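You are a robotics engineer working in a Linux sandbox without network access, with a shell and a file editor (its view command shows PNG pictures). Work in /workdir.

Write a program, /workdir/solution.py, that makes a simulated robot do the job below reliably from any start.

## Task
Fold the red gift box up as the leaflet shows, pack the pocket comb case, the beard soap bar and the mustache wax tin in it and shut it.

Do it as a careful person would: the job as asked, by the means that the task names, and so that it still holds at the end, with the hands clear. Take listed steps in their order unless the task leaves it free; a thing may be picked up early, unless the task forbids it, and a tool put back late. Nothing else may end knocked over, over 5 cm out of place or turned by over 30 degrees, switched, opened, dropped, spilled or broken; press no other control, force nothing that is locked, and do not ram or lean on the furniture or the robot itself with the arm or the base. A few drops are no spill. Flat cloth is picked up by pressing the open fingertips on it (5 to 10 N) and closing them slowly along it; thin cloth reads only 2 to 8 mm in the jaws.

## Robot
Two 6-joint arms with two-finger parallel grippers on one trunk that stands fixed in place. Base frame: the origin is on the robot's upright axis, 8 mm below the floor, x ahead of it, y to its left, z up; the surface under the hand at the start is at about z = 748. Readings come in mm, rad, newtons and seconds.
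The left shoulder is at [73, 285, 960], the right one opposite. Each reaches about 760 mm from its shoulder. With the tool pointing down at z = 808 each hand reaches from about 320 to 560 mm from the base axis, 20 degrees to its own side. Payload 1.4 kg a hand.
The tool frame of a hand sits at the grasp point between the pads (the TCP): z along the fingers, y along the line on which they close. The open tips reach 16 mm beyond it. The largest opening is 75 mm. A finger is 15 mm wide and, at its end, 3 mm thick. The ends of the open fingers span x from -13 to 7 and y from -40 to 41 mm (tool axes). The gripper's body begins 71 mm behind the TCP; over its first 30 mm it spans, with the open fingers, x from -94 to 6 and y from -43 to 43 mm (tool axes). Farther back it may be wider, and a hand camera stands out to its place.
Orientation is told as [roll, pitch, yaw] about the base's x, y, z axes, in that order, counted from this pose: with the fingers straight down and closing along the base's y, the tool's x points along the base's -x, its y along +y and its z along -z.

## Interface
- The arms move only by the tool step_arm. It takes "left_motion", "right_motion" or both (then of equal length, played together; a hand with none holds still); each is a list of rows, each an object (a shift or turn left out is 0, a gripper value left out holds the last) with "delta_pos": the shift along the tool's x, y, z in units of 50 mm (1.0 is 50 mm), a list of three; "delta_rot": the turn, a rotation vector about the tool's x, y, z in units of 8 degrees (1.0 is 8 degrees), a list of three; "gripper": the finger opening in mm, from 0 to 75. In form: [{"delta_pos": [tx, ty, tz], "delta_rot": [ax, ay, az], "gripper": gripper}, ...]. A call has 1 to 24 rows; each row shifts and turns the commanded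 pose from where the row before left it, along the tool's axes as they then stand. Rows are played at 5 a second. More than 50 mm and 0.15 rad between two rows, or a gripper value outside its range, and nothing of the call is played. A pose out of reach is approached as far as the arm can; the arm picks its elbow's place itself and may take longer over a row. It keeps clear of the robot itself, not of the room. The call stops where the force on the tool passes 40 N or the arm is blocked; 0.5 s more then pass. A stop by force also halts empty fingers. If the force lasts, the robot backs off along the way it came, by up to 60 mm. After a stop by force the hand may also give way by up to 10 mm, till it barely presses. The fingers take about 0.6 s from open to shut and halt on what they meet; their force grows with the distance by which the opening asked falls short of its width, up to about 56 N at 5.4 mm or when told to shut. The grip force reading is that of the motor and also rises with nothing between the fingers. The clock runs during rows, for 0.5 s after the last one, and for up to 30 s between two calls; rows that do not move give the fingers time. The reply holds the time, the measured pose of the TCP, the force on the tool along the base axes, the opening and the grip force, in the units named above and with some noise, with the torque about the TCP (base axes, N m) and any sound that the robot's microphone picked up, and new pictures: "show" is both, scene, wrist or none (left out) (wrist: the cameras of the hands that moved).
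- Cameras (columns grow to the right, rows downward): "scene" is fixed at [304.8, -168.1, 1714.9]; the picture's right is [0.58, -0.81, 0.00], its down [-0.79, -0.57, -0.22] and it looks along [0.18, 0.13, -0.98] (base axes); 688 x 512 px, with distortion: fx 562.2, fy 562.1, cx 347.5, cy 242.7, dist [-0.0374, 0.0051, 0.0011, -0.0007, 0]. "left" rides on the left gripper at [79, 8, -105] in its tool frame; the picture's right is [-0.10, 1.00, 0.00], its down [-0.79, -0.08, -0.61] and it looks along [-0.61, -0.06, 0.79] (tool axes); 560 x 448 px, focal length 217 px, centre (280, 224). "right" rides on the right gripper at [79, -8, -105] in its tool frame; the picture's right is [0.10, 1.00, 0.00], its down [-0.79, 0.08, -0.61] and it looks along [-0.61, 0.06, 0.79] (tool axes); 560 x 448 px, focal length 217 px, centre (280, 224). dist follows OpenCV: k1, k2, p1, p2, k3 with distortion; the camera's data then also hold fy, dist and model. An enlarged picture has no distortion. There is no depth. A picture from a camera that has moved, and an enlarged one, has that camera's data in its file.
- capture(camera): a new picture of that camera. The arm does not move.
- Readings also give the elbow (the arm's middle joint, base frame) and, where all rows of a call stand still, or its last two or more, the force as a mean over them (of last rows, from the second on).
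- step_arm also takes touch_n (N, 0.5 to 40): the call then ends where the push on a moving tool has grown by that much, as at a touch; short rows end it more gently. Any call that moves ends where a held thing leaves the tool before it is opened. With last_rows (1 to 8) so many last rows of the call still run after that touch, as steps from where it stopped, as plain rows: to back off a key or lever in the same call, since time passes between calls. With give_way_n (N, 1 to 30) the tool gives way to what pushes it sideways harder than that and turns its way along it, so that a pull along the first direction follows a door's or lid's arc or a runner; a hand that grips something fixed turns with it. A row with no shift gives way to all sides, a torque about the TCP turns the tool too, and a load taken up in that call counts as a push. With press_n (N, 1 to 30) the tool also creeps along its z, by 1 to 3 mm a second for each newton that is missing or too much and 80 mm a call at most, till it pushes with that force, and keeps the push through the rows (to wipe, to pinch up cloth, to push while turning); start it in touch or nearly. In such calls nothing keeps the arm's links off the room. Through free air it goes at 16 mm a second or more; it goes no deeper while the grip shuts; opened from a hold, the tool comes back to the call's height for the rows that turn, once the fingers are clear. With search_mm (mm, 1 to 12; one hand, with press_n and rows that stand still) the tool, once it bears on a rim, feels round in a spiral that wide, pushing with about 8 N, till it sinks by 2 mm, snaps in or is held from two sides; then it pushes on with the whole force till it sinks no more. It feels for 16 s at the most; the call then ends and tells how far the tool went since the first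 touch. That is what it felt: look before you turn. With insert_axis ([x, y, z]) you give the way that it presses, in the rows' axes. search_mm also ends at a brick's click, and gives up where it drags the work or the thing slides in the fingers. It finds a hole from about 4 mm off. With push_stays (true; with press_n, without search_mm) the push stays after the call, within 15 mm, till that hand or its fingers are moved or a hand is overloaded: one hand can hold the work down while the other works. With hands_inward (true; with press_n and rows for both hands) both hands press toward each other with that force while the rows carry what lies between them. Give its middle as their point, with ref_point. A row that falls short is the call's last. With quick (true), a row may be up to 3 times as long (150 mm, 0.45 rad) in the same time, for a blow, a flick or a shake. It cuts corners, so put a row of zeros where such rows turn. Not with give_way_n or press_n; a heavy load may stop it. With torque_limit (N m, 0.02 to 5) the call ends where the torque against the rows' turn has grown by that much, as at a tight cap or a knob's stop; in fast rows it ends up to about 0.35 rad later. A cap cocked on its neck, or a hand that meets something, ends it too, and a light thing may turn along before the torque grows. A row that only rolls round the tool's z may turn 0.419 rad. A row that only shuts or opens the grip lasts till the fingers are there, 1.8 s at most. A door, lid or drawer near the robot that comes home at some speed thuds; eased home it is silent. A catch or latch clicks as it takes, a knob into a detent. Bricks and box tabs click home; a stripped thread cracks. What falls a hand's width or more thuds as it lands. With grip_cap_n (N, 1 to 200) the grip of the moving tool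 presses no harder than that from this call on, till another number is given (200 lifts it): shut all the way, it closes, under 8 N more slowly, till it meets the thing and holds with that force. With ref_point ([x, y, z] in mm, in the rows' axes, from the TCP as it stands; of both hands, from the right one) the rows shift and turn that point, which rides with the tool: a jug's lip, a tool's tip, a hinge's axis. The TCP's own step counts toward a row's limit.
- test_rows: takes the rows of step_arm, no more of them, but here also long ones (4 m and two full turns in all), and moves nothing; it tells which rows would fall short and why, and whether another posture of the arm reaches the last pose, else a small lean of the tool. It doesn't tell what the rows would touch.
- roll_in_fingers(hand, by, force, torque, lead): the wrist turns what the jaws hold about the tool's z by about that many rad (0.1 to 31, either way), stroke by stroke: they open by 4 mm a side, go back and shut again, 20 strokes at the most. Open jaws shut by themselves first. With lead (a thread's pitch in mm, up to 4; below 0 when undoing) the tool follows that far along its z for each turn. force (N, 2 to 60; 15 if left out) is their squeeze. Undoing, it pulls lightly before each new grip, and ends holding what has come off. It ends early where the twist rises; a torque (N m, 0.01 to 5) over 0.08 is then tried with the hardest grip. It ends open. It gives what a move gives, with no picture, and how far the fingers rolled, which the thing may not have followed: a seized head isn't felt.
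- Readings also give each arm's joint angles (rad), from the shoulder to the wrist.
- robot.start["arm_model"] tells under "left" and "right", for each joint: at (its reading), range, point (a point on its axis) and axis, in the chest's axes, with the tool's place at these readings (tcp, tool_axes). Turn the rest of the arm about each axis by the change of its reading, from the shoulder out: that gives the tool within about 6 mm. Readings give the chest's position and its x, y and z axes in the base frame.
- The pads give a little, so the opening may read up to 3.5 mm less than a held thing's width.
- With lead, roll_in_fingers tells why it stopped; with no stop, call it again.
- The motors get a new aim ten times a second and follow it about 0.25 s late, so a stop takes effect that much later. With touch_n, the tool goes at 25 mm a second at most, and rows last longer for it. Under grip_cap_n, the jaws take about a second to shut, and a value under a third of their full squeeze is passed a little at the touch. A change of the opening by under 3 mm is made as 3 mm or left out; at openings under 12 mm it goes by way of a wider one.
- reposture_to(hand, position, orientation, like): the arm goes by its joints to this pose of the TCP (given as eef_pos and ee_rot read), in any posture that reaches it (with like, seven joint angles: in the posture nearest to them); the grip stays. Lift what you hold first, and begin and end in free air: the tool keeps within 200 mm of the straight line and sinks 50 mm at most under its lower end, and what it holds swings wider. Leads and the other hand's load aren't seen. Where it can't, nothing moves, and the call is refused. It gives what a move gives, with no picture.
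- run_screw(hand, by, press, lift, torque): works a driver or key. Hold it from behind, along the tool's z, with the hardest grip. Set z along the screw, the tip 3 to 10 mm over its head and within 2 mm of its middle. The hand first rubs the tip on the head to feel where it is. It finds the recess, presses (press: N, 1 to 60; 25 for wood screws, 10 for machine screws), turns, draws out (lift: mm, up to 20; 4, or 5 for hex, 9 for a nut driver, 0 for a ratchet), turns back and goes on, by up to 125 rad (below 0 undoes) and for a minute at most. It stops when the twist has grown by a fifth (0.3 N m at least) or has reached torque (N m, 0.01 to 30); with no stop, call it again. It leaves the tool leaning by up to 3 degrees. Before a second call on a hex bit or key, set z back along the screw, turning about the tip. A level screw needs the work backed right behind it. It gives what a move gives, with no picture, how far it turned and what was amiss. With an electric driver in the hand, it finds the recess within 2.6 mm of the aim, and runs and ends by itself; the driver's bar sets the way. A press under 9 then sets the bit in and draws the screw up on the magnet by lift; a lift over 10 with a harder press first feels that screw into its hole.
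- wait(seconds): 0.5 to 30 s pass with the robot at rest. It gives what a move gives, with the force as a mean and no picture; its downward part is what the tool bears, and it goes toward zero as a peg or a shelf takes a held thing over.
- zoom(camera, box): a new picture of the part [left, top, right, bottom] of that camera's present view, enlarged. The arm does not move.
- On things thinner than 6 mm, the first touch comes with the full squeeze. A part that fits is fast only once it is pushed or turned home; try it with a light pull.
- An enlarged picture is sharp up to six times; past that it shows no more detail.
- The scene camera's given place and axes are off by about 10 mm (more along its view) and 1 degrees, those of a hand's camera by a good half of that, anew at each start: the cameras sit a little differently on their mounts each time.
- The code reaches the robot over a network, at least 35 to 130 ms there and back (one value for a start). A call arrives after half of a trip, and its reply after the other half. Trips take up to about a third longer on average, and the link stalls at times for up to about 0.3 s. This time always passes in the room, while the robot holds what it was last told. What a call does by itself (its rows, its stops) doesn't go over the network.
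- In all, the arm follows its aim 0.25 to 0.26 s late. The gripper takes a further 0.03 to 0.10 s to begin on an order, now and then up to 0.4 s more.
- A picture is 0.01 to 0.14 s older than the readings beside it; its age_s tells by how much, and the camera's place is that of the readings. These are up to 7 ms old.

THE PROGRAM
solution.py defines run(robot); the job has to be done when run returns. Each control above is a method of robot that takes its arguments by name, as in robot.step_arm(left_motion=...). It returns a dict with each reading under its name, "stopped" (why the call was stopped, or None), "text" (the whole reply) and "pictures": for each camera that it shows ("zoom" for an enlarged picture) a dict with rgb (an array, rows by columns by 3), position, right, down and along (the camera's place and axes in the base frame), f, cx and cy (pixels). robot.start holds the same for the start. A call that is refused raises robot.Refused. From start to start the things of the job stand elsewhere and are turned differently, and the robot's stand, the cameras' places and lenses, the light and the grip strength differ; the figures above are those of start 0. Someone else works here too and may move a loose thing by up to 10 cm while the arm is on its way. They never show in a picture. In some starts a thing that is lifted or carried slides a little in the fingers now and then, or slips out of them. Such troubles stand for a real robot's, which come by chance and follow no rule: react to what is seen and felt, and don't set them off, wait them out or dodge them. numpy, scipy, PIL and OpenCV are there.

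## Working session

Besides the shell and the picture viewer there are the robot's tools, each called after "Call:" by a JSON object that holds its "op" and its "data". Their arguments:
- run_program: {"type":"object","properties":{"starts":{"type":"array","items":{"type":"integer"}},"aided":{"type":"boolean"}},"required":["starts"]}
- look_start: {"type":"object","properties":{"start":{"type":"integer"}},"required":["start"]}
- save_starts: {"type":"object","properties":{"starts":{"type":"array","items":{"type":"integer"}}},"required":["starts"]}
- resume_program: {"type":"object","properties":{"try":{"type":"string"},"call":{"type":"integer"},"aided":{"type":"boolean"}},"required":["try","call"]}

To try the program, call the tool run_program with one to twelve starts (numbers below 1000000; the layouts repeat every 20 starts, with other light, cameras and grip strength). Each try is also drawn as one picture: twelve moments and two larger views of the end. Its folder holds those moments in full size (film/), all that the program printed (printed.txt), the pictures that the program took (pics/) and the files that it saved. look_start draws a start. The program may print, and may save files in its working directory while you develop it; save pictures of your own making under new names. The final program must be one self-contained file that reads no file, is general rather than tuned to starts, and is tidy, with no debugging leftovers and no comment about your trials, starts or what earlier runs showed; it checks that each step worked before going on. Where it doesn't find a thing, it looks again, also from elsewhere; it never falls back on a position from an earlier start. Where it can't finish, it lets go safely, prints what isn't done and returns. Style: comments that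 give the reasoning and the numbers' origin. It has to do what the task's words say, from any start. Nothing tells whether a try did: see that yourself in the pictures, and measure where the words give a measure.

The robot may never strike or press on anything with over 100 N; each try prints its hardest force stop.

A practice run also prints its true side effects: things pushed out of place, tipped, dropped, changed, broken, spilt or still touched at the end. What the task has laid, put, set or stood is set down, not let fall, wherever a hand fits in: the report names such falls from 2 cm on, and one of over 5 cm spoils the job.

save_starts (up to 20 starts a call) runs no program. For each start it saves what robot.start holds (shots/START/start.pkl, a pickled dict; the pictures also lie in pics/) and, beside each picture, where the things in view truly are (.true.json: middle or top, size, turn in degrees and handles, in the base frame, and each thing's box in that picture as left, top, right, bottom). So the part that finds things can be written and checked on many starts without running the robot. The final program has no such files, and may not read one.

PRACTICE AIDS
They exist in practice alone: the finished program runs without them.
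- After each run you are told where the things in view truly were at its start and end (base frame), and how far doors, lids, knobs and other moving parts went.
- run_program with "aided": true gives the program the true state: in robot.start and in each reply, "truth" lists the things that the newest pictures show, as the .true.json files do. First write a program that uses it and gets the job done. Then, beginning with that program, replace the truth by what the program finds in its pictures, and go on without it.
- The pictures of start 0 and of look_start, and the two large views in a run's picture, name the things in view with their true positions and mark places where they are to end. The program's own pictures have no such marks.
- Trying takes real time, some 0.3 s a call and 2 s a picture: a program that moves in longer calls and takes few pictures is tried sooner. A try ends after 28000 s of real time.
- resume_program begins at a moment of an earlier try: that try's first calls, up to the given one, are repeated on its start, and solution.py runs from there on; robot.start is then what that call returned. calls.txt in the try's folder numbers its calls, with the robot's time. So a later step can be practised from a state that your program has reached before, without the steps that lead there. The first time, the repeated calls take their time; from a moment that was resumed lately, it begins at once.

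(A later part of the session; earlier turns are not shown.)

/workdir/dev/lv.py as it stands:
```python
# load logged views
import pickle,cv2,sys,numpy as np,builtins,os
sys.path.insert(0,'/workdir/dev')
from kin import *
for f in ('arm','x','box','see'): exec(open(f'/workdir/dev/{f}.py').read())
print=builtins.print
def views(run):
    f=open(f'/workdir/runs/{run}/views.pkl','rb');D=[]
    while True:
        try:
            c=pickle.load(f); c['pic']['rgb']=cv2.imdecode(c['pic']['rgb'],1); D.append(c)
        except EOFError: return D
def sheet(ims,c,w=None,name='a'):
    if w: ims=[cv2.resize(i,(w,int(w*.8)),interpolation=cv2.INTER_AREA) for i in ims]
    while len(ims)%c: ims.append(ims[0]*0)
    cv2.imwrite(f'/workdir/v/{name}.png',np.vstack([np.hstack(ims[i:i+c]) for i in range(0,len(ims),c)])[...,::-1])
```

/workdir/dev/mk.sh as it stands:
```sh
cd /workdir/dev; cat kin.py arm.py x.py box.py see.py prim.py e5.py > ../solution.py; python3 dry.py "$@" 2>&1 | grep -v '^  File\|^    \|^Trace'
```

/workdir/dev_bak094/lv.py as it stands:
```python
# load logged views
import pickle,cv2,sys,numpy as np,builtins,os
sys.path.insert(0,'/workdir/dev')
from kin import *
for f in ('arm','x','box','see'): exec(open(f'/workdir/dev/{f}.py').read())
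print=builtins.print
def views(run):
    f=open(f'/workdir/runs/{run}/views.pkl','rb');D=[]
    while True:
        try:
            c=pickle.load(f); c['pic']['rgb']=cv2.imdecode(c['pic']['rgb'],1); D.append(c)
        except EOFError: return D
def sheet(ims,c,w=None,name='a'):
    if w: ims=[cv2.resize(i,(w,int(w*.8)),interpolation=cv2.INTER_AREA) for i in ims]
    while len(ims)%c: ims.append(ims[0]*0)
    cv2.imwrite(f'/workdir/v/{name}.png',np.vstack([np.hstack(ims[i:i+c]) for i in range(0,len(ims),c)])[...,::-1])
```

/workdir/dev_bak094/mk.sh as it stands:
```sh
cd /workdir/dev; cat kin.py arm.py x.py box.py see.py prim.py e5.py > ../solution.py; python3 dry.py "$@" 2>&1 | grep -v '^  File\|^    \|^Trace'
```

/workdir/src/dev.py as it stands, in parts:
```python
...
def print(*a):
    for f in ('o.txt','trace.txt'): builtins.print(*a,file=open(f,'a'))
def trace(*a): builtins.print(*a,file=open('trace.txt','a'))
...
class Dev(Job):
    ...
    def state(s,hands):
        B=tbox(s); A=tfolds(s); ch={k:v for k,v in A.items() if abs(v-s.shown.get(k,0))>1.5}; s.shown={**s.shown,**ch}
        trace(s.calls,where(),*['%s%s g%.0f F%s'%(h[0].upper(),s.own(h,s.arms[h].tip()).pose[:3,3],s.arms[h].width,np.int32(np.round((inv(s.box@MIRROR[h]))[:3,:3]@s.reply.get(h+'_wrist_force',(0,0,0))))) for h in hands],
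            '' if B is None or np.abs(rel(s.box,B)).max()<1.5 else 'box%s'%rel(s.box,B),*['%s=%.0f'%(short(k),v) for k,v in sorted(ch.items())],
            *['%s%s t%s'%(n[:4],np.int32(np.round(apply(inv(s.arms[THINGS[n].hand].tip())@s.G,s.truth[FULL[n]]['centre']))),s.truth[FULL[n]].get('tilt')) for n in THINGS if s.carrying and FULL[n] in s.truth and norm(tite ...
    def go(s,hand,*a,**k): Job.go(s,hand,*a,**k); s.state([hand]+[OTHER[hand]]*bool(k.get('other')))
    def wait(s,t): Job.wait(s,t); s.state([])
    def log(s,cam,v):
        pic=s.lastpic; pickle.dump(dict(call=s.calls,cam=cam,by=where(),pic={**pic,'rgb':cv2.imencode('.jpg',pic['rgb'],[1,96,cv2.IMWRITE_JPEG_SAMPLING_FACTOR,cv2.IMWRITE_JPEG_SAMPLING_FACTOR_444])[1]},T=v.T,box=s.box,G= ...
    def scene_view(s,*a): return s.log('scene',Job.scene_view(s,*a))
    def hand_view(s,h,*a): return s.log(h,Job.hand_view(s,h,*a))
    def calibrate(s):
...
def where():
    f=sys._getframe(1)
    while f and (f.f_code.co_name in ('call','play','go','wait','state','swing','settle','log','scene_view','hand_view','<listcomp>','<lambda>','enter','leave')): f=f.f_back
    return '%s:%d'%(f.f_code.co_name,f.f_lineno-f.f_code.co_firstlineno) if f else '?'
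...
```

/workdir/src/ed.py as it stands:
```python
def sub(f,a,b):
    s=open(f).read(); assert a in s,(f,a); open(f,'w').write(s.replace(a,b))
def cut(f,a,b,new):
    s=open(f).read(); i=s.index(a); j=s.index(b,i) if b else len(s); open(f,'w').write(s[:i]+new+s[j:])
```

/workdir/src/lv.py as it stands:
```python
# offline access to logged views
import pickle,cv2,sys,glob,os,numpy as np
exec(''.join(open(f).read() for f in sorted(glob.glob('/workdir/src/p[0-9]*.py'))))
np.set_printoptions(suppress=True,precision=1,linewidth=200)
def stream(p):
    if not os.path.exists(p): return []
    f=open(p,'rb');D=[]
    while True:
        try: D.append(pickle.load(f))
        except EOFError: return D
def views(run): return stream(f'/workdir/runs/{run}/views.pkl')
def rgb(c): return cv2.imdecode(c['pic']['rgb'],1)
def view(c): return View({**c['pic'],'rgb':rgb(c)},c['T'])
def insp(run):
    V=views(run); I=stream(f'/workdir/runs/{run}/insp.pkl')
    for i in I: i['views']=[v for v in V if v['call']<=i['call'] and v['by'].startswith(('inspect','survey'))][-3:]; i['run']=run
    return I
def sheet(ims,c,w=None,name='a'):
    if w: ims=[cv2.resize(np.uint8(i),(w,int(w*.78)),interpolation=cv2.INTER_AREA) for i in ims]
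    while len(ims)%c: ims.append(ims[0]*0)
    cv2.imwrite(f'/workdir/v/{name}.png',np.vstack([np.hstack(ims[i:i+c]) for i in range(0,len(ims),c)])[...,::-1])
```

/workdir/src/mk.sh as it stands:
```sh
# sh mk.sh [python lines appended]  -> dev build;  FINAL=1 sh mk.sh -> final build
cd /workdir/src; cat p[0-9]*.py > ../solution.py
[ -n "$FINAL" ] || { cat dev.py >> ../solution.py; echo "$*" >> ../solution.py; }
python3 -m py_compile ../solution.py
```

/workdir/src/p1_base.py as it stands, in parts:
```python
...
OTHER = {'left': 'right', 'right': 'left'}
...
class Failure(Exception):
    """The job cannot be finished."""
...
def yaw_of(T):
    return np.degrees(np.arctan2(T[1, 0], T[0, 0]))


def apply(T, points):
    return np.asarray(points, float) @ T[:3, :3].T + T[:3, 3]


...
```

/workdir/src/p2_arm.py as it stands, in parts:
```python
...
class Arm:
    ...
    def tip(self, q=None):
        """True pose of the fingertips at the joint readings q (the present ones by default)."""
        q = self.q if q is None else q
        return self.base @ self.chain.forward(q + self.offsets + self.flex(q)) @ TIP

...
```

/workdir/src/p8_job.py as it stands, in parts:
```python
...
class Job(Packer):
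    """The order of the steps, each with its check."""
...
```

```bash
cd /workdir/runs; f(){ awk -v a=$2 -v b=$3 '$1>=a && $1<=b' $1/trace.txt | grep -v -E "withdraw|hold_flat|bear_down:1|hold_wall" | tr -s ' ' | sed 's/\[ /[/g' | cut -c1-150; }; f 098_start2 920 1027; echo; f 098_start7 385 398;  f 098_start11 410 424; grep -n "def press_lid\|def shut\|def close" -A12 ../dev/prim.py | cut -c1-200 | tail -22
```

```text
920 fold_tuck:16 R[-1.9 54.3 178.6] g40 F[-2 4 0] 
921 fold_tuck:17 R[5.7 65.2 170.3] g4 F[1 -2 2] l=-5 tk=87
922 fold_tuck:18 
924 fold_tuck:19 R[0.4 -0.5 234.7] g0 F[-1 1 0] l=1 tk=51
925 fold_tuck:23 R[2.2 33.1 205.8] g0 F[-2 2 1] Lt=89
926 fold_tuck:25 R[5.4 11.2 174.8] g0 F[-2 1 2] l=6 tk=76
927 fold_tuck:25 R[5.4 19.2 145.2] g0 F[0 1 2] tk=131
928 fold_tuck:26 
929 fold_tuck:28 R[0. 17.6 203.6] g0 F[1 -1 -2] l=2 tk=78
935 fold_tuck r mv[-4 -1 -1] sh0.69 tk=129
943 bear_down:4 L[72.6 -45.4 58.6] g0 F[-1 0 15] box[1.8 -0.7 0.1] Li=90 Lt=91
945 lower_lid:4 R[-4.1 75.7 197.8] g0 F[1 -3 -1] box[1.6 -0.7 0.1]
946 lower_lid:5 R[-5.3 76.2 147.6] g0 F[1 -1 0] box[1.6 -0.7 0.1]
947 lower_lid:6 R[-2.8 -8.8 118.7] g0 F[0 2 1] box[2.4 -1.7 -0.6] b=93 Li=88 Lt=92 l=46
948 lower_lid:7 box[2.5 -2.5 -1. ]
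949 lower_lid:8 L[224.3 -37.3 104.9] g0 F[-3 -1 1] box[-2. -20.7 -8.9] b=91 l=37
950 lower_lid:9 R[-6.4 -28.7 77.8] g0 F[0 0 2] box[-2. -20.7 -8.9] l=75
951 lower_lid:10 box[-2. -20.7 -8.9]
952 lower_lid:11 R[-5.9 8.8 141.4] g0 F[0 -2 0] box[-1.9 -21. -8.7] l=46
957 lower_lid r mv[-3 -20 -8] sh0.59 b=104(91) Lbe=117 Lw=113(96) l=28(46) Rfe=98(90) tk=94
966 bear_down:4 L[72.7 -43.7 57.8] g0 F[-1 0 16] Li=84 Lt=96
968 lower_lid:4 R[-3.8 24.3 191.6] g0 F[1 -2 0] 
973 lower_lid:5 R[-6.8 26.8 144.6] g0 F[0 0 0] 
974 lower_lid:6 R[-1.1 -14.6 115.7] g0 F[-1 2 0] l=53
975 lower_lid:7 
976 lower_lid:8 L[224.5 -37.1 104.1] g0 F[0 -1 0] box[-4.3 -10.4 -7.5] l=48
977 lower_lid:9 R[-3.2 -31.6 73.3] g0 F[-1 0 1] box[-4.3 -10.4 -7.5] l=81
978 lower_lid:10 box[-4.3 -10.4 -7.5]
979 lower_lid:11 R[-4.5 8.1 140.7] g0 F[2 -1 0] box[-4.3 -10.4 -7.5] l=51
984 lower_lid r mv[-5 -10 -6] b=92 Lbe=96(90) Lw=96 l=50 Rbe=99(90) tk=79
986 tuck_in:15 R[-7.4 77. 108.5] g0 F[3 -2 0] 
991 tuck_in:16 R[-8.6 71. 19.1] g0 F[-2 1 -1] 
993 tuck_in:17 L[43.6 -26.5 157.1] g67 F[1 1 0] 
998 tuck_in:18 L[2.6 -28.4 121.7] g67 F[0 2 0] 
999 tuck_in:19 R[-8.2 66.7 19.6] g0 F[0 1 -1] 
1000 tuck_in:21 L[4.3 -26.1 105.5] g46 F[0 1 1] R[-8.1 64.3 19.2] g0 F[-1 3 -1] l=56 tk=93
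1001 tuck_in:21 L[4.7 -29.2 93.5] g37 F[0 0 0] R[-8.2 64.4 19.2] g0 F[-1 3 -1] l=64 tk=115
1002 tuck_in:21 L[5.1 -32.4 83.3] g37 F[1 -2 2] R[-8.1 64.5 19.2] g0 F[-1 2 0] l=71
1003 tuck_in:21 L[5.2 -33.8 72.4] g37 F[0 0 1] R[-8.1 64.5 19.2] g0 F[-1 3 -1] l=78
1004 tuck_in:21 L[4.4 -35.3 70. ] g36 F[1 -3 1] R[-8.1 64.5 19.2] g0 F[0 1 0] tk=113
1005 tuck_in:23 L[2.5 -30.1 77.1] g60 F[0 0 -1] R[-7.8 64.9 19. ] g0 F[1 0 0] l=76 tk=105
1006 tuck_in:24 L[4.9 -47.6 112. ] g60 F[0 0 -1] R[-10.2 79.5 105.1] g0 F[0 -1 0] l=74 tk=101
1012 tuck_in r Lbe=89 Lw=103(96) l=75 Rbe=98(90) Rw=104(95) tk=97
1014 press_lid:1 R[-4.5 -17.1 118.4] g0 F[3 0 0] box[1.5 -0.8 -0.2]
1019 press_lid:2 R[-3.7 -25.3 93.6] g0 F[0 1 -1] box[1.5 -0.8 -0.2]
1020 press_lid:3 R[-0.4 -31.7 69.2] g0 F[4 0 15] box[1.5 -0.8 -0.2] l=84 tk=95
1021 press_lid:4 box[1.5 -0.8 -0.2]
1022 press_lid:5 R[-3.3 -30.5 120.5] g0 F[0 0 -1] box[-3.2 1.3 -0.5]
1027 press_lid r mv[-4 2 0] Lw=119(96) l=84 Rbe=98(90) Rw=103(95)

389 bear_down:4 L[179.8 -0.6 2.3] g70 F[0 0 19] 
391 stand_back:14 R[181.4 144.5 43.9] g0 F[1 1 1] 
392 stand_back:15 R[81.6 144.7 42.3] g0 F[1 0 0] Rw=29
394 stand_back:16 R[79.6 -6.2 4.5] g0 F[0 0 -1] b=29
395 stand_back:18 
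396 stand_back:20 R[228.3 46.9 107.6] g0 F[1 2 -1] b=24 l=-3 Rw=21
414 bear_down:4 R[184.9 -4.9 3.3] g70 F[0 -3 22] box[-1.8 1.3 0.2]
416 stand_back:14 L[180.3 140.8 46.7] g0 F[0 -2 2] box[-1.9 1.3 0. ]
417 stand_back:15 L[83.3 144.4 43.3] g0 F[1 -1 1] box[-2. 1.3 0.1] Lw=28
419 stand_back:16 L[81.8 -7.7 3.3] g0 F[0 1 1] box[-2. 1.3 0. ]
420 stand_back:18 box[-2. 1.3 0. ]
421 stand_back:20 L[227.7 45.8 110.8] g0 F[2 2 -1] box[-1.9 1.3 0. ] b=26 Lw=10
228:def shut(x,h,cap):
229-    a=x.arm[h]
230-    for _ in range(6):
231-        w=a.width; x.play({h:[(a.goal,a.force,0)]*4},grip_cap_n=cap)
232-        if w-a.width<1: break
233-def moved(x,T,d): return pose(None,x.B[:3,:3]@d)@(T[0] if isinstance(T,tuple) else T)
234-def wing(x,h,top=158):
235-    k=1 if h=='right' else -1; o=HANDS[k<0]; S=dict(show='both'); name=h+' wing'; x.ang.update({'lid':0,'tuck':0})
236-    G=lambda u,z,g=None,N=0:x.W((k*u,55,z),mir(k,ori(180,24,180)),(0,0,-N),g)
237-    def E(t,gap=0,f=1.):
238-        x.ang[name]=t; R=mir(k,ori(np.interp(t,[0,155],[360,348]),50,np.interp(t,[0,155],[362,330])))
239-        return (x.B@touch(x,name,(k*119,188),R,gap),x.B[:3,:3]@fold(x.ang)[name][:3,2]*f*(gap==0),0)
240-    x.go(swing=True,grip={o:50,h:0},**{o:G(-150,215)[0],h:moved(x,E(0,15),(k*70,0,20))})
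```

```bash
cd /workdir/runs; python3 - <<'E'
import re
for r in ('098_start2','098_start7','098_start11'):
    L=[re.sub(r'\[ +','[',re.sub(' +',' ',l.strip())) for l in open(r+'/trace.txt')]; cur=[]
    for l in L:
        if re.search(r'pop:(17|19|23)',l): cur.append(re.sub(r' g\d+','',l.split(' ',2)[2]))
        elif re.match(r'\d+ pop_',l):
            if len(cur)>2: print(l.split(' ',1)[1][4:30],'|',cur[0].split(' F')[0],'|',re.match(r'.*?F\[.*?\]',cur[1])[0],'|',cur[2][:60])
            cur=[]
E
```

```text
wing r Rw=29 | R[106.9 189.2 12.4] | R[101.3 186.7 3.5] F[6 -1 3] | R[70.1 178.4 29.7] F[0 -3 0] Rw=5
front r f=2 | R[43.8 -93.9 10.1] | R[48.7 -83.6 5.3] F[1 -8 4] | R[36.9 -39.2 50.2] F[-1 -1 -2]
front r f=2 | R[41.8 -92.5 11.3] | R[47.6 -83.5 5.3] F[0 -8 3] | R[35.1 -37.1 50.4] F[0 0 -1]
front r f=2 | R[43.1 -93.6 9.9] | R[46.7 -82.6 6. ] F[1 -8 3] | R[38.7 -40.2 49.2] F[0 -1 -1] box[-0.1 1.9 0.4]
front r f=32 | R[43.5 -95.9 9.3] | R[46.5 -83.7 5.6] F[1 -7 2] | R[42.6 -46.4 44.9] F[-1 0 -1] f=7
side l Li=9(26) Lt=30(9) | L[187.1 -7.7 11.6] | L[183.6 -10.7 6.4] F[6 -4 11] | L[169.8 -11.3 38.4] F[4 0 0] Li=18 Lt=15
side r Ri=15(-0) Rt=-9(-0) | R[186.6 -8. 11.1] | R[184.2 -12.5 5.3] F[7 -4 11] | R[152.8 -13.4 38.9] F[0 0 -1]
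side r Ri=10(20) Rt=24(13) | R[186.2 -8.9 10.9] | R[184.4 -11.8 5.4] F[6 -5 11] | R[152.8 -13.4 38.7] F[0 -1 0]
wing r Rw=3 | R[109.6 187.6 9.9] | R[101.9 184.6 4.2] F[6 0 4] | R[68.6 178.3 27.9] F[-1 -1 0]
wing r Rw=30 | R[108.1 184.6 7.6] | R[102.5 186.4 4.1] F[6 -1 4] | R[75.4 178.1 25.3] F[0 -2 -1] Rw=4
front r f=2 | R[42.1 -93.9 10.8] | R[44.6 -85.3 5.2] F[0 -9 6] | R[37.9 -37.8 48.1] F[-1 -1 -1]
front r f=34 | R[42.2 -93.5 10.1] | R[43.3 -84.8 5.3] F[1 -9 5] | R[44.2 -77.5 33.7] F[0 -5 0] f=31
wing l Lw=2 | L[107. 186.1 10.3] | L[101.2 184.1 4.2] F[6 -2 5] | L[68.9 180.7 30.2] F[1 -2 0]
wing l Lw=29 | L[107.2 187.2 9.8] | L[101.6 183.1 4. ] F[5 -3 5] | L[73.7 174. 27.3] F[0 -1 -1] Lw=4
front l mv[-4 4 0] f=4 | L[41.8 -94.2 10. ] | L[46.7 -80. 5.8] F[2 -7 2] | L[38.8 -36.3 50.4] F[1 -1 0] box[-6.3 6. 0.3]
front l mv[-2 3 0] f=32 | L[42. -94.6 11. ] | L[44.1 -81.1 5.7] F[1 -8 3] | L[44.9 -73.2 36. ] F[-1 -6 0] box[-3.7 4.5 -0. ] f=33
```

```bash
cd /workdir/src && python3 - <<'E'
from ed import *
sub('dev.py',"    def go(s,hand,*a,**k): Job.go(s,hand,*a,**k); s.state([hand]+[OTHER[hand]]*bool(k.get('other')))","""    SLOW=()
    def go(s,hand,*a,**k):
        if where() in s.SLOW:
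            for x in a: Job.go(s,hand,x,**k); s.hand_view(OTHER[hand],s.arms[hand].tip()[:3,3],90); s.hand_view(hand,s.arms[hand].tip()[:3,3],70); s.state([hand])
            raise Failure('slow')
        Job.go(s,hand,*a,**k); s.state([hand]+[OTHER[hand]]*bool(k.get('other')))""")
E
grep -- "--" ../runs/098_start7/o.txt | tail -1; sh mk.sh "RESUME=('098_start7','lift_front_wall'); Dev.SLOW=('stand_back:16',)"
```

```text
-- lift_front_wall 380
```

Call:
{"op": "resume_program", "data": {"try": "098_start7", "call": 380, "aided": true}}

```text
start 7: the program ran to its end; ended at 612 s after 55 calls; force stops 0; side effects: gift box is still touched; gift box left inner is still touched; picture: runs/099_start7/film.png
truly, at the start (base frame, mm): red gift box middle [339.0, 69.0, 748.0], turned -112.0 degrees; pocket comb case middle [513.0, -251.0, 755.0], turned -8.0 degrees; red gift box inside top [342.0, 67.0, 749.0], turned -112.0 degrees; beard soap bar middle [342.0, -277.0, 756.0], turned -62.0 degrees; mustache wax tin middle [469.0, 218.0, 757.0], turned -138.0 degrees; red gift box front wall middle [260.0, 101.0, 748.0], turned to -0.0 degrees (shut 90.0, open 0.0); red gift box left front ear middle [304.0, 203.0, 748.0], turned to -0.0 degrees (shut 90.0, open 0.0); red gift box left outer wall middle [383.0, 177.0, 748.0], turned to -0.0 degrees (shut 90.0, open 0.0); red gift box left wall top middle [395.0, 206.0, 748.0], turned to 0.0 degrees (shut 90.0, open 0.0); red gift box back wall middle [417.0, 36.0, 748.0], turned to 0.0 degrees (shut 90.0, open 0.0); red gift box left inner wall middle [407.0, 235.0, 748.0], turned to 0.0 degrees (shut 90.0, open 0.0); red gift box left back ear middle [458.0, 139.0, 748.0], turned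 to 0.0 degrees (shut 90.0, open 0.0); red gift box right front ear middle [219.0, -2.0, 748.0], turned to -0.0 degrees (shut 90.0, open 0.0); red gift box right outer wall middle [294.0, -40.0, 748.0], turned to -0.0 degrees (shut 90.0, open 0.0); red gift box right wall top middle [282.0, -69.0, 748.0], turned to -0.0 degrees (shut 90.0, open 0.0); red gift box right back ear middle [374.0, -65.0, 748.0], turned to 0.0 degrees (shut 90.0, open 0.0)
truly, at the end (base frame, mm): red gift box middle [384.0, -2.0, 748.0], turned -89.0 degrees; pocket comb case middle [525.0, -382.0, 755.0], turned -68.0 degrees; red gift box inside top [388.0, -2.0, 749.0], turned -89.0 degrees; beard soap bar middle [425.0, -362.0, 756.0], turned -63.0 degrees; mustache wax tin middle [419.0, 359.0, 756.0], turned -108.0 degrees; red gift box left inner wall middle [381.0, 177.0, 748.0], turned to 0.3 degrees (shut 90.0, open 0.0); red gift box right outer wall middle [387.0, -120.0, 748.0], turned to 0.0 degrees (shut 90.0, open 0.0); red gift box left wall top middle [381.0, 146.0, 748.0], turned to -0.3 degrees (shut 90.0, open 0.0); red gift box right wall top middle [388.0, -151.0, 748.0], turned to 1.1 degrees (shut 90.0, open 0.0); red gift box right front ear middle [308.0, -115.0, 763.0], turned to -0.1 degrees (shut 90.0, open 0.0); red gift box left outer wall middle [382.0, 115.0, 748.0], turned to -0.0 degrees (shut 90.0, open 0.0); red gift box right inner wall middle [388.0, -182.0, 749.0], turned to 1.1 degrees (shut 90.0, open 0.0); red gift box right back ear middle [467.0, -111.0, 761.0], turned to -0.1 degrees (shut 90.0, open 0.0); red gift box left front ear middle [303.0, 106.0, 763.0], turned to 1.3 degrees (shut 90.0, open 0.0); red gift box front wall middle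 [304.0, -4.0, 763.0], turned to 32.3 degrees (shut 90.0, open 0.0); red gift box left back ear middle [462.0, 110.0, 761.0], turned to 0.2 degrees (shut 90.0, open 0.0)
truly, parts that move: red gift box front wall turns from 90 (shut) to 0 (open) degrees: -0 at the start, -0 to 60.2 on the way, 32.3 at the end; red gift box left front ear turns from 90 (shut) to 0 (open) degrees: -0 at the start, -0 to 1.3 on the way, 1.3 at the end; red gift box left outer wall turns from 90 (shut) to 0 (open) degrees: -0 at the start, -0 to 4.9 on the way, -0 at the end; red gift box left wall top turns from 90 (shut) to 0 (open) degrees: 0 at the start, -0.3 to 3.1 on the way, -0.3 at the end; red gift box back wall turns from 90 (shut) to 0 (open) degrees: 0 at the start, 0 to 66.8 on the way, 28 at the end; red gift box left inner wall turns from 90 (shut) to 0 (open) degrees: 0 at the start, 0 to 2.8 on the way, 0.3 at the end; red gift box left back ear turns from 90 (shut) to 0 (open) degrees: 0 at the start, 0 to 0.4 on the way, 0.2 at the end; red gift box right front ear turns from 90 (shut) to 0 (open) degrees: -0 at the start, -0.1 to -0 on the way, -0.1 at the end
```

```bash
cd /workdir/src; grep stand_back ../runs/099*/trace.txt | head -9 | tr -s ' '; python3 - <<'E'
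from lv import *
V=views('099_start7'); sheet([rgb(v) for v in V[0:10:2]+V[1:10:2]],5,320)
E
```

```text
389 stand_back:14 R[180.6 145.4 44.2] g0 F[1 1 0] 
390 stand_back:15 R[ 80.4 142.9 42.2] g0 F[1 0 0] Rw=29
393 stand_back:16 R[ 79.7 135.9 41.2] g0 F[0 0 0] 
396 stand_back:16 R[ 78.5 130.8 55.3] g0 F[0 0 0] b=35 Lo=2 Rw=30
399 stand_back:16 R[ 77.3 122.8 66.9] g0 F[0 0 0] b=40
402 stand_back:16 R[ 76.2 111.8 75.6] g0 F[0 0 0] b=45 Li=2 Lt=2 Rw=28
405 stand_back:16 R[ 73.6 101.2 83.7] g0 F[0 0 0] box[-1.5 -0.2 -0.4] b=49 Lo=5
408 stand_back:16 R[69.9 84.3 88. ] g0 F[0 0 0] b=28 Li=0 Lo=-0 Lt=-0
411 stand_back:16 R[67.2 66. 88.9] g0 F[0 0 0] 
```

View /workdir/v/a.png

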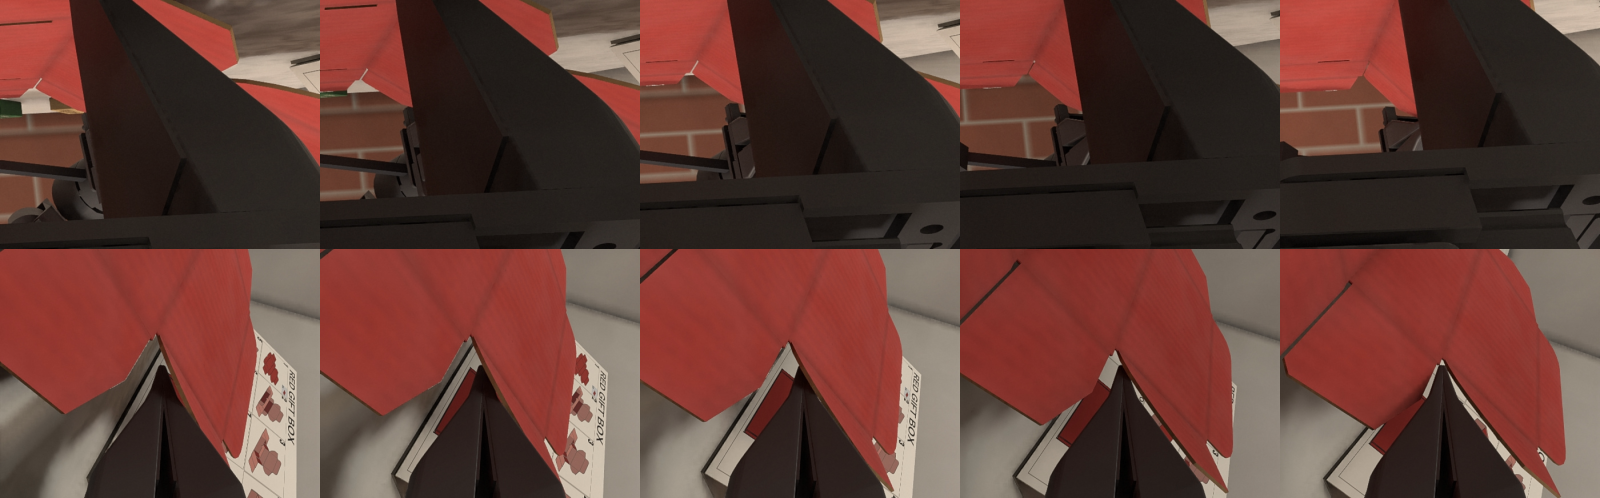

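```bash
cd /workdir/src; grep -E "^[0-9]+ (pack|let_go)" ../runs/098_start2/trace.txt | awk '$1>760' | tr -s ' ' | cut -c1-120 | sed -n '3,10p'; python3 - <<'E'
from lv import *
I={i['call']:i for i in insp('098_start2')}
for c in (872,911,935,984,1012):
    i=I[c]; T=i['views'][-1]['truth']; G=i['views'][-1]['G']
    print(c,[(n[:9],apply(inv(i['tbox'])@G,t['centre']),t['yaw']-round(yaw_of(i['tbox'])),t['tilt']) for n,t in T.items() if 'gift' not in n])
sheet([rgb(I[c]['views'][0])[110:400,160:530] for c in (935,984,1027)]+[rgb(I[935]['views'][2]),rgb(I[1027]['views'][1])[:260,110:450],rgb(I[1027]['views'][2])[:260,110:450]],3,430)
E
```

```text
786 pack:10 R[ 8.1 5.8 22.5] g33 F[-1 1 -1] comb[-2 0 -4] t10
787 let_go:4 R[11.3 1.4 8.4] g33 F[2 0 2] comb[-1 0 -4] t9
788 let_go:6 R[11. 2. 8.8] g41 F[ 0 -1 0] 
789 let_go:7 R[ 5.8 5.1 39.1] g41 F[-1 1 -1] 
791 pack:17 R[ 4.6 34.3 11.4] g0 F[0 1 1] 
792 pack:18 R[ 6.8 8.7 40.7] g0 F[-1 1 0] 
793 pack:19 R[ 6.6 -22. 90. ] g0 F[-1 2 -1] 
798 pack c Rfe=115(90)
872 [('pocket co', array([  5.3, -30.1,  10. ]), -8.0, 0), ('beard soa', array([33.8, 30.2, 12. ]), 178.0, 0), ('mustache ', array([-42.5,  20.1,  11. ]), -31.0, 0)]
911 [('pocket co', array([  5.5, -30.4,  10. ]), -9.0, 0), ('beard soa', array([33.5, 30.2, 12. ]), 178.0, 0), ('mustache ', array([-42.7,  20.5,  11. ]), -32.0, 0)]
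935 [('pocket co', array([  5. , -29.9,  10. ]), -9.0, 0), ('beard soa', array([34. , 30.1, 12. ]), 178.0, 0), ('mustache ', array([-43. ,  21.1,  11. ]), -32.0, 0)]
984 [('pocket co', array([  5.3, -29.6,  10. ]), -9.0, 0), ('beard soa', array([34. , 30.5, 12. ]), 178.0, 0), ('mustache ', array([-42.4,  21.3,  11. ]), -32.0, 0)]
1012 [('pocket co', array([  5.6, -29.6,  10. ]), -9.0, 0), ('beard soa', array([34. , 29.8, 12. ]), 177.0, 0), ('mustache ', array([-42.6,  20.9,  11. ]), -32.0, 0)]
```

View /workdir/v/a.png

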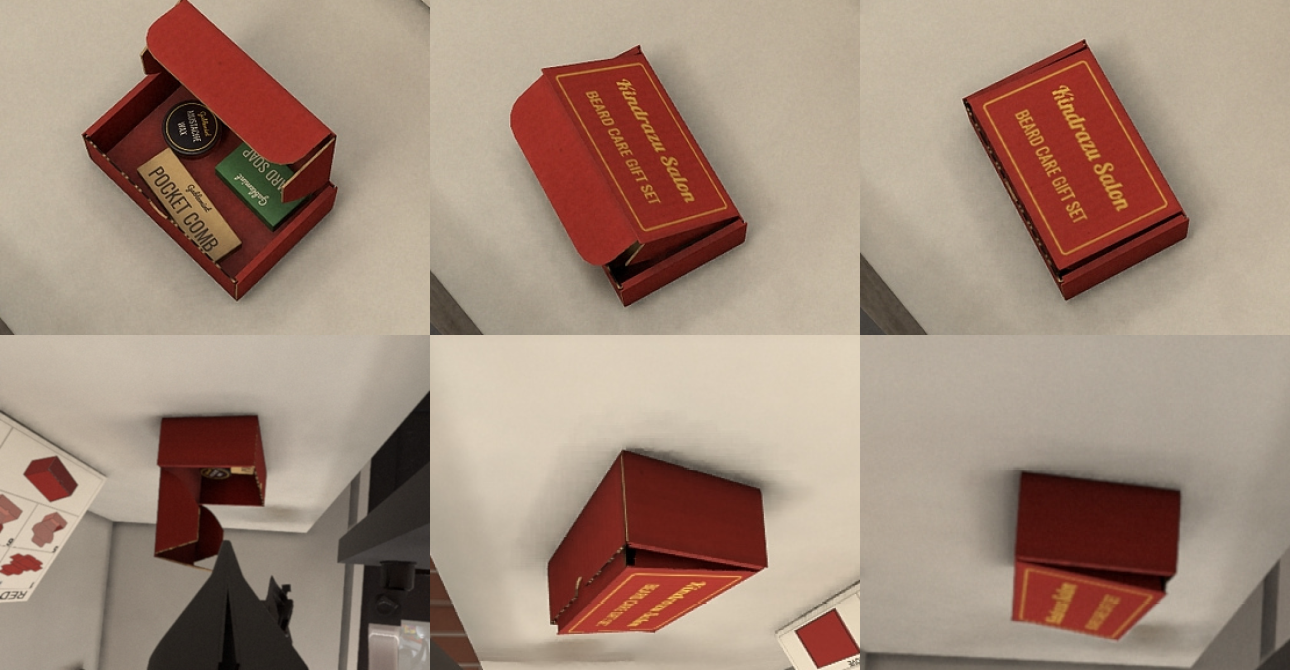

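```bash
cd /workdir/src && wc -l *.py && cat mk.sh && cat p1_base.py p2_arm.py
```

```text
   108 dev.py
    52 dry.py
     4 ed.py
    21 lv.py
   124 p1_base.py
   242 p2_arm.py
   144 p3_box.py
   236 p4a_see.py
   152 p4b_measure.py
    69 p4c_things.py
   182 p5_bench.py
   396 p6_fold.py
   212 p7_pack.py
   157 p8_job.py
    68 sim.py
    22 tm.py
    14 tt.py
  2203 total
# sh mk.sh [python lines appended]  -> dev build;  FINAL=1 sh mk.sh -> final build
cd /workdir/src; cat p[0-9]*.py > ../solution.py
[ -n "$FINAL" ] || { cat dev.py >> ../solution.py; echo "$*" >> ../solution.py; }
python3 -m py_compile ../solution.py
"""Fold the red mailer box from its flat blank, pack three things in it and shut it.

The order is the leaflet's: long walls up, ears in, side walls up and rolled over the ears,
then (with the things inside) the lid's wings and tuck flap, and the lid.

Three facts shape the method:
 * Card springs back, so every crease is bent well past its final angle and held there.
 * The box is light and slides at under 1 N, so one hand holds it while the other folds.
 * The arms are soft and misread their own pose, so they are first calibrated against the
   blank, and forces are made by aiming beyond the contact by what the joints will give.

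After each step the hands draw back, the fold angles are measured in three cameras, and the
step is repeated if it fell short.  Units are mm, degrees and newtons; joint angles are in rad.
"""
import re
from collections import namedtuple
from functools import lru_cache

import cv2
import numpy as np
from numpy.linalg import inv, norm
from scipy.optimize import least_squares
from scipy.spatial import ConvexHull, cKDTree
from scipy.spatial.transform import Rotation

HANDS = ('left', 'right')
OTHER = {'left': 'right', 'right': 'left'}


class Trouble(Exception):
    """A step did not go as planned and may be tried again."""


class Failure(Exception):
    """The job cannot be finished."""


# ---------------------------------------------------------------------------- geometry

def rotv(vector):
    """Rotation matrix of a rotation vector (rad)."""
    return cv2.Rodrigues(np.array(vector, float))[0]


def logr(R):
    """Rotation vector (rad) of a rotation matrix."""
    sine = np.array([R[2, 1] - R[1, 2], R[0, 2] - R[2, 0], R[1, 0] - R[0, 1]]) / 2
    cosine = (np.trace(R) - 1) / 2
    if cosine < -.99:
        return Rotation.from_matrix(R).as_rotvec()
    return sine / np.sinc(np.arctan2(norm(sine), cosine) / np.pi)


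def rx(angle):
    return rotv([np.radians(angle), 0, 0])


def ry(angle):
    return rotv([0, np.radians(angle), 0])


def rz(angle):
    return rotv([0, 0, np.radians(angle)])


def cos_sin(angle):
    return np.cos(np.radians(angle)), np.sin(np.radians(angle))


def unit(v):
    return v / (norm(v, axis=-1, keepdims=True) + 1e-9)


def pose(R=np.eye(3), p=(0, 0, 0)):
    T = np.eye(4)
    T[:3, :3], T[:3, 3] = R, p
    return T


def shift(x, y, z):
    return pose(p=(x, y, z))


def level(x, y, z, yaw):
    return pose(rz(yaw), (x, y, z))


def yaw_of(T):
    return np.degrees(np.arctan2(T[1, 0], T[0, 0]))


def apply(T, points):
    return np.asarray(points, float) @ T[:3, :3].T + T[:3, 3]


def nudge(T, step):
    """T moved along and turned about its own axes by step = (3 x mm, 3 x degrees)."""
    return T @ pose(rotv(np.radians(step[3:])), step[:3])


def apart(A, B):
    """Distance (mm) and angle (rad) between two poses."""
    return norm(B[:3, 3] - A[:3, 3]), norm(logr(A[:3, :3].T @ B[:3, :3]))


def alike(A, B, distance, angle):
    return np.less(apart(A, B), (distance, angle)).all()


def between(A, B, part):
    turn = logr(A[:3, :3].T @ B[:3, :3])
    return pose(A[:3, :3] @ rotv(part * turn), A[:3, 3] + part * (B[:3, 3] - A[:3, 3]))


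def within(outline, point):
    """How far a point lies inside an outline; below 0 outside it."""
    return cv2.pointPolygonTest(np.float32(outline), (float(point[0]), float(point[1])), True)


def nearest_rotation(M):
    u, _, vt = np.linalg.svd(M)
    return u @ vt


# ---------------------------------------------------------------------------- the arms

DOWN = np.diag([-1., 1., -1.])      # the tool's axes at zero roll, pitch and yaw
TIP = shift(-1, 0, 15.5)            # from the TCP to the middle of the fingertips
MOTORS = [0, 1, 3, 4, 5, 6]         # the third of the seven joint readings is always zero

# What kind of joints these are, from the shoulder to the wrist.
STIFFNESS = np.array([80, 80, 80, 10, 10, 10.])         # of the servos, N m / rad
LAG = np.radians([.2, .8, .6, .42, .4, .38])            # friction: a motor stops short by this
SAG = np.radians([0, .05, .14, .4, .45, 0])             # bending behind the motor, per N m
HANG = np.radians([0, 0, 0, .1, .12, .15])              # slack taken up by gravity
PLAY = np.radians([.18, .06, .04, .04, .04, .02])       # slack taken up by the last motion
MASSES = (1.47, .98, .47, .4, .6)                       # kg: upper arm to gripper

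Waypoint = namedtuple('Waypoint', 'q force jaws')       # joints, push on the world, opening


def read_pose(reply, hand):
    R = Rotation.from_euler('xyz', reply[hand + '_ee_rot']).as_matrix()
    return pose(R @ DOWN, reply[hand + '_eef_pos'])


class Chain:
    """The nominal kinematics of one arm, by which the robot reads and commands its tool."""

    def __init__(self, model, chest):
        self.home = np.array(model['at'])[MOTORS]
        self.limits = np.array(model['range'])[MOTORS]
        self.points = np.array(model['point'])[MOTORS] + chest
        self.axes = unit(np.array(model['axis'])[MOTORS])
        self.tool = pose(nearest_rotation(np.transpose(model['tool_axes'])), model['tcp'] + chest)

    def frames(self, q):
        """The tool's pose, its Jacobian and a point on each joint's axis."""
        R, p, axes, points = np.eye(3), np.zeros(3), [], []
        for axis, point, angle in zip(self.axes, self.points, q - self.home):
            axes.append(R @ axis)
            points.append(R @ point + p)
            R = R @ rotv(axis * angle)
            p = points[-1] - R @ point
        T, axes, points = pose(R, p) @ self.tool, np.array(axes), np.array(points)
        return T, np.vstack([np.cross(axes, T[:3, 3] - points).T, axes.T]), points

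    def forward(self, q):
        return self.frames(q)[0]

    def inverse(self, T, q, limits=None):
        """Joint angles near q that give the pose T.  At a joint's limit, the place is kept before the turn."""
        low, high = (self.limits if limits is None else limits).T
        weight = np.array([6, 6, 6, 200, 200, 200.])
        for _ in range(60):
            now, J, _ = self.frames(q)
            miss = weight * np.r_[T[:3, 3] - now[:3, 3], logr(T[:3, :3] @ now[:3, :3].T)]
            J = J * weight[:, None]
            step = np.linalg.solve(J.T @ J + 100 * np.eye(6), J.T @ miss)
            J[:, np.where(step < 0, q <= low, q >= high)] = 0
            step = np.linalg.solve(J.T @ J + 100 * np.eye(6), J.T @ miss)
            if norm(step) < 2e-5:
                break
            q = np.clip(q + step * min(1, .4 / np.abs(step).max()), low, high)
        return q


class Arm:
    """One arm as it really is: where its fingertips are, and what to command to put them there."""

    def __init__(self, hand, start):
        self.hand = hand
        self.chain = Chain(start['arm_model'][hand], np.round(start['chest position']))
        self.offsets, self.base = np.zeros(6), np.eye(4)    # errors that the calibration finds
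        self.mount = self.nominal_mount = None              # the hand camera, seen from the tip
        self.way = np.zeros(6)                              # the way each joint last moved, -1..1
        # Command minus reading, per joint, as a linear function of traits(); learnt in free air.
        self.lead = np.c_[np.zeros((6, 2)), LAG]
        self.lead_cov = np.tile(np.diag(np.radians([.5, .05, .12]) ** 2), (6, 1, 1))
        self.read(start)
        self.first_load = self.gravity(self.q)
        self.rest()

    def read(self, reply):
        self.reading = read_pose(reply, self.hand)
        # The pose is read more finely than the joints, so the joints are taken from it.
        self.q = self.chain.inverse(self.reading, np.array(reply[self.hand + '_joint angles'])[MOTORS])
        self.width = reply[self.hand + '_gripper_width']

    def rest(self):
        """Take the measured state for the commanded one, as the robot does after a stop."""
        self.command, self.sent_jaws = self.reading, self.width
        self.goal = Waypoint(self.q, np.zeros(3), float(np.clip(self.width, 0, 75)))

    def gravity(self, q):
        T, J, points = self.chain.frames(q)
        centres = np.vstack([(points[1:5] + points[2:6]) / 2, apply(T, (-40, 0, -90))])
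        torque = np.zeros(6)
        for n, (centre, mass) in enumerate(zip(centres, MASSES), 2):
            lever = centre - points[:n]
            torque[:n] += 9.81e-3 * mass * (J[4, :n] * lever[:, 0] - J[3, :n] * lever[:, 1])
        return torque

    def flex(self, q):
        load = self.gravity(q)
        return SAG * load + HANG * np.tanh(load / .05) - PLAY * self.way

    def traits(self, q):
        return np.c_[np.ones(6), (self.gravity(q) - self.first_load) * [1, 1, 1, 8, 8, 0], self.way]

    def learn(self, before):
        """Kalman update of self.lead for the joints that have just moved freely."""
        traits = self.traits(self.q)
        surprise = self.chain.inverse(self.command, self.q) - self.q - (traits * self.lead).sum(1)
        for j, (f, cov) in enumerate(zip(traits, self.lead_cov)):
            if abs(self.q[j] - before[j]) > .012 and .9 < abs(self.way[j]) < 1.1:
                cov[0, 0] += np.radians(.05) ** 2
                gain = cov @ f / (f @ cov @ f + np.radians(.2) ** 2)
                self.lead[j] += gain * surprise[j]
                cov -= np.outer(gain, f @ cov)

    def tip(self, q=None):
        """True pose of the fingertips at the joint readings q (the present ones by default)."""
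        q = self.q if q is None else q
        return self.base @ self.chain.forward(q + self.offsets + self.flex(q)) @ TIP

    def error(self):
        return (self.tip() - self.tip(self.goal.q))[:3, 3]

    def solve(self, T, near=None):
        """Joint readings at which the fingertips truly have the pose T."""
        near = self.chain.home * [1, 1, 1, 1, 1, 0] if near is None else near
        limits = self.chain.limits + self.offsets[:, None] + [.03, -.03]
        tool = inv(self.base) @ T @ inv(TIP)
        q = self.chain.inverse(tool, near + self.offsets, limits)
        if not alike(self.chain.forward(q), tool, 1.5, .1):
            raise Trouble(f'the {self.hand} hand cannot reach {np.round(T[:3, 3])}')
        return q - self.offsets - self.flex(q - self.offsets)

    def line(self, targets, step, turn):
        """Waypoints along straight lines through the (pose, force, jaws) targets."""
        path, (q, force, jaws), A = [], self.goal, self.tip(self.goal.q)
        for B, end_force, end_jaws in targets:
            end_jaws = jaws if end_jaws is None else end_jaws
            length, angle = apart(A, B)
            count = int(np.ceil(max(1, length / step, angle / turn, norm(end_force - force) / 3.01)))
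            for part in np.arange(1, count + 1) / count:
                q = self.solve(between(A, B, part), q)
                path.append(Waypoint(q, force + part * (end_force - force), jaws + part * (end_jaws - jaws)))
            A, force, jaws = B, end_force, end_jaws
        return path

    def arc(self, T, jaws):
        """Waypoints to the pose T that are straight in the joints, for large turns in free air."""
        end, count = self.solve(T), 1
        while True:
            joints = np.linspace(self.goal.q, end, count + 1)
            poses = [self.chain.forward(q) for q in joints]
            if all(alike(A, B, 38, .115) for A, B in zip(poses, poses[1:])):
                return [Waypoint(q, np.zeros(3), self.goal.jaws if jaws is None else jaws) for q in joints[1:]]
            count += 1 + count // 3

    def row(self, point, last):
        """The step_arm row that leads to a waypoint.  The joints are springs, so a force is made
        by commanding each of them past its place by the torque it needs over its stiffness."""
        change = point.q - self.goal.q
        self.way = self.way + (np.sign(change) - self.way) * np.minimum(1, np.abs(change) / .004)
        self.goal = point
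        T, J, _ = self.chain.frames(point.q + self.offsets)
        force = self.base[:3, :3].T @ point.force
        give = J.T @ np.r_[force, np.cross(TIP[2, 3] * T[:3, 2], force)] / 1000 / STIFFNESS
        T = self.chain.forward(point.q + (self.traits(point.q) * self.lead).sum(1) + give)
        length, angle = apart(self.command, T)
        T = between(self.command, T, 1 / max(1, length / 49, angle / .147))     # a row's limits
        delta, self.command = inv(self.command) @ T, T
        row = {'delta_pos': (delta[:3, 3] / 50).tolist(),
               'delta_rot': (logr(delta[:3, :3]) / np.radians(8)).tolist()}
        # The gripper does not make changes of under 3 mm well, so small ones are saved up.
        if abs(point.jaws - self.sent_jaws) >= 3 or (last and point.jaws != self.sent_jaws):
            self.sent_jaws = point.jaws
            row['gripper'] = float(np.clip(point.jaws, 0, 75))
        return row


class Rig:
    """Both arms: plays waypoints on the robot and deals with its stops."""

    def __init__(self, robot):
        self.robot = robot
        self.arms = {hand: Arm(hand, robot.start) for hand in HANDS}
        self.clicks = 0             # tabs heard clicking home
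        self.carrying = False

    def call(self, control, **arguments):
        try:
            reply = getattr(self.robot, control)(**arguments)
        except self.robot.Refused as refusal:
            raise Failure(f'the robot refused a call: {refusal}') from None
        for arm in self.arms.values():
            if arm.hand + '_eef_pos' in reply:
                arm.read(reply)
        self.clicks += ''.join(re.findall(r'heard:.*', reply.get('text', ''))).count('click')
        return reply

    def wait(self, seconds):
        self.call('wait', seconds=seconds)

    def play(self, paths, **options):
        """Play waypoints for one or both hands together; the shorter path waits at its end."""
        paths = {hand: path or [self.arms[hand].goal] for hand, path in paths.items()}
        done, total = 0, max(map(len, paths.values()))
        while done < total:
            numbers = range(done, min(total, done + 24))
            rows = {hand + '_motion': [self.arms[hand].row(path[min(n, len(path) - 1)], n >= len(path) - 1)
                                       for n in numbers] for hand, path in paths.items()}
            reply = self.call('step_arm', **rows, **options)
            stop = reply['stopped']
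            if stop and 'held thing' in stop and not self.carrying:
                # A flap sliding out from between the fingers ends the call too; that is harmless.
                for hand, arm in self.arms.items():
                    arm.command, arm.sent_jaws = arm.reading, arm.width
                    paths.setdefault(hand, [arm.goal])
                row = re.search(r'in row (\d+)', reply['text'])
                done += int(row[1]) if row else len(numbers)
                total = max(total, done + 1)
            elif stop or 'out of reach' in reply['text']:
                for hand in HANDS if stop else paths:
                    self.arms[hand].rest()
                raise Trouble(stop or 'a pose was out of reach')
            else:
                done += len(numbers)
        return reply

    def settle(self, hands):
        """Creep up to within 1 mm of the goal by leaning on the joints that friction holds back."""
        for _ in range(4):
            hands = [hand for hand in hands if norm(self.arms[hand].error()) > 1]
            if not hands:
                return
            for arm in map(self.arms.get, hands):
                short = arm.goal.q - arm.q
                way = np.where(arm.way * np.sign(short) > .5, arm.way + .7 * short / arm.lead[:, 2], .8 * np.sign(short))
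                arm.way = np.where(np.abs(short) < np.radians([.1, .15, .15, .2, .2, .4]), arm.way, np.clip(way, -3, 3))
            self.play({hand: [] for hand in hands})
```

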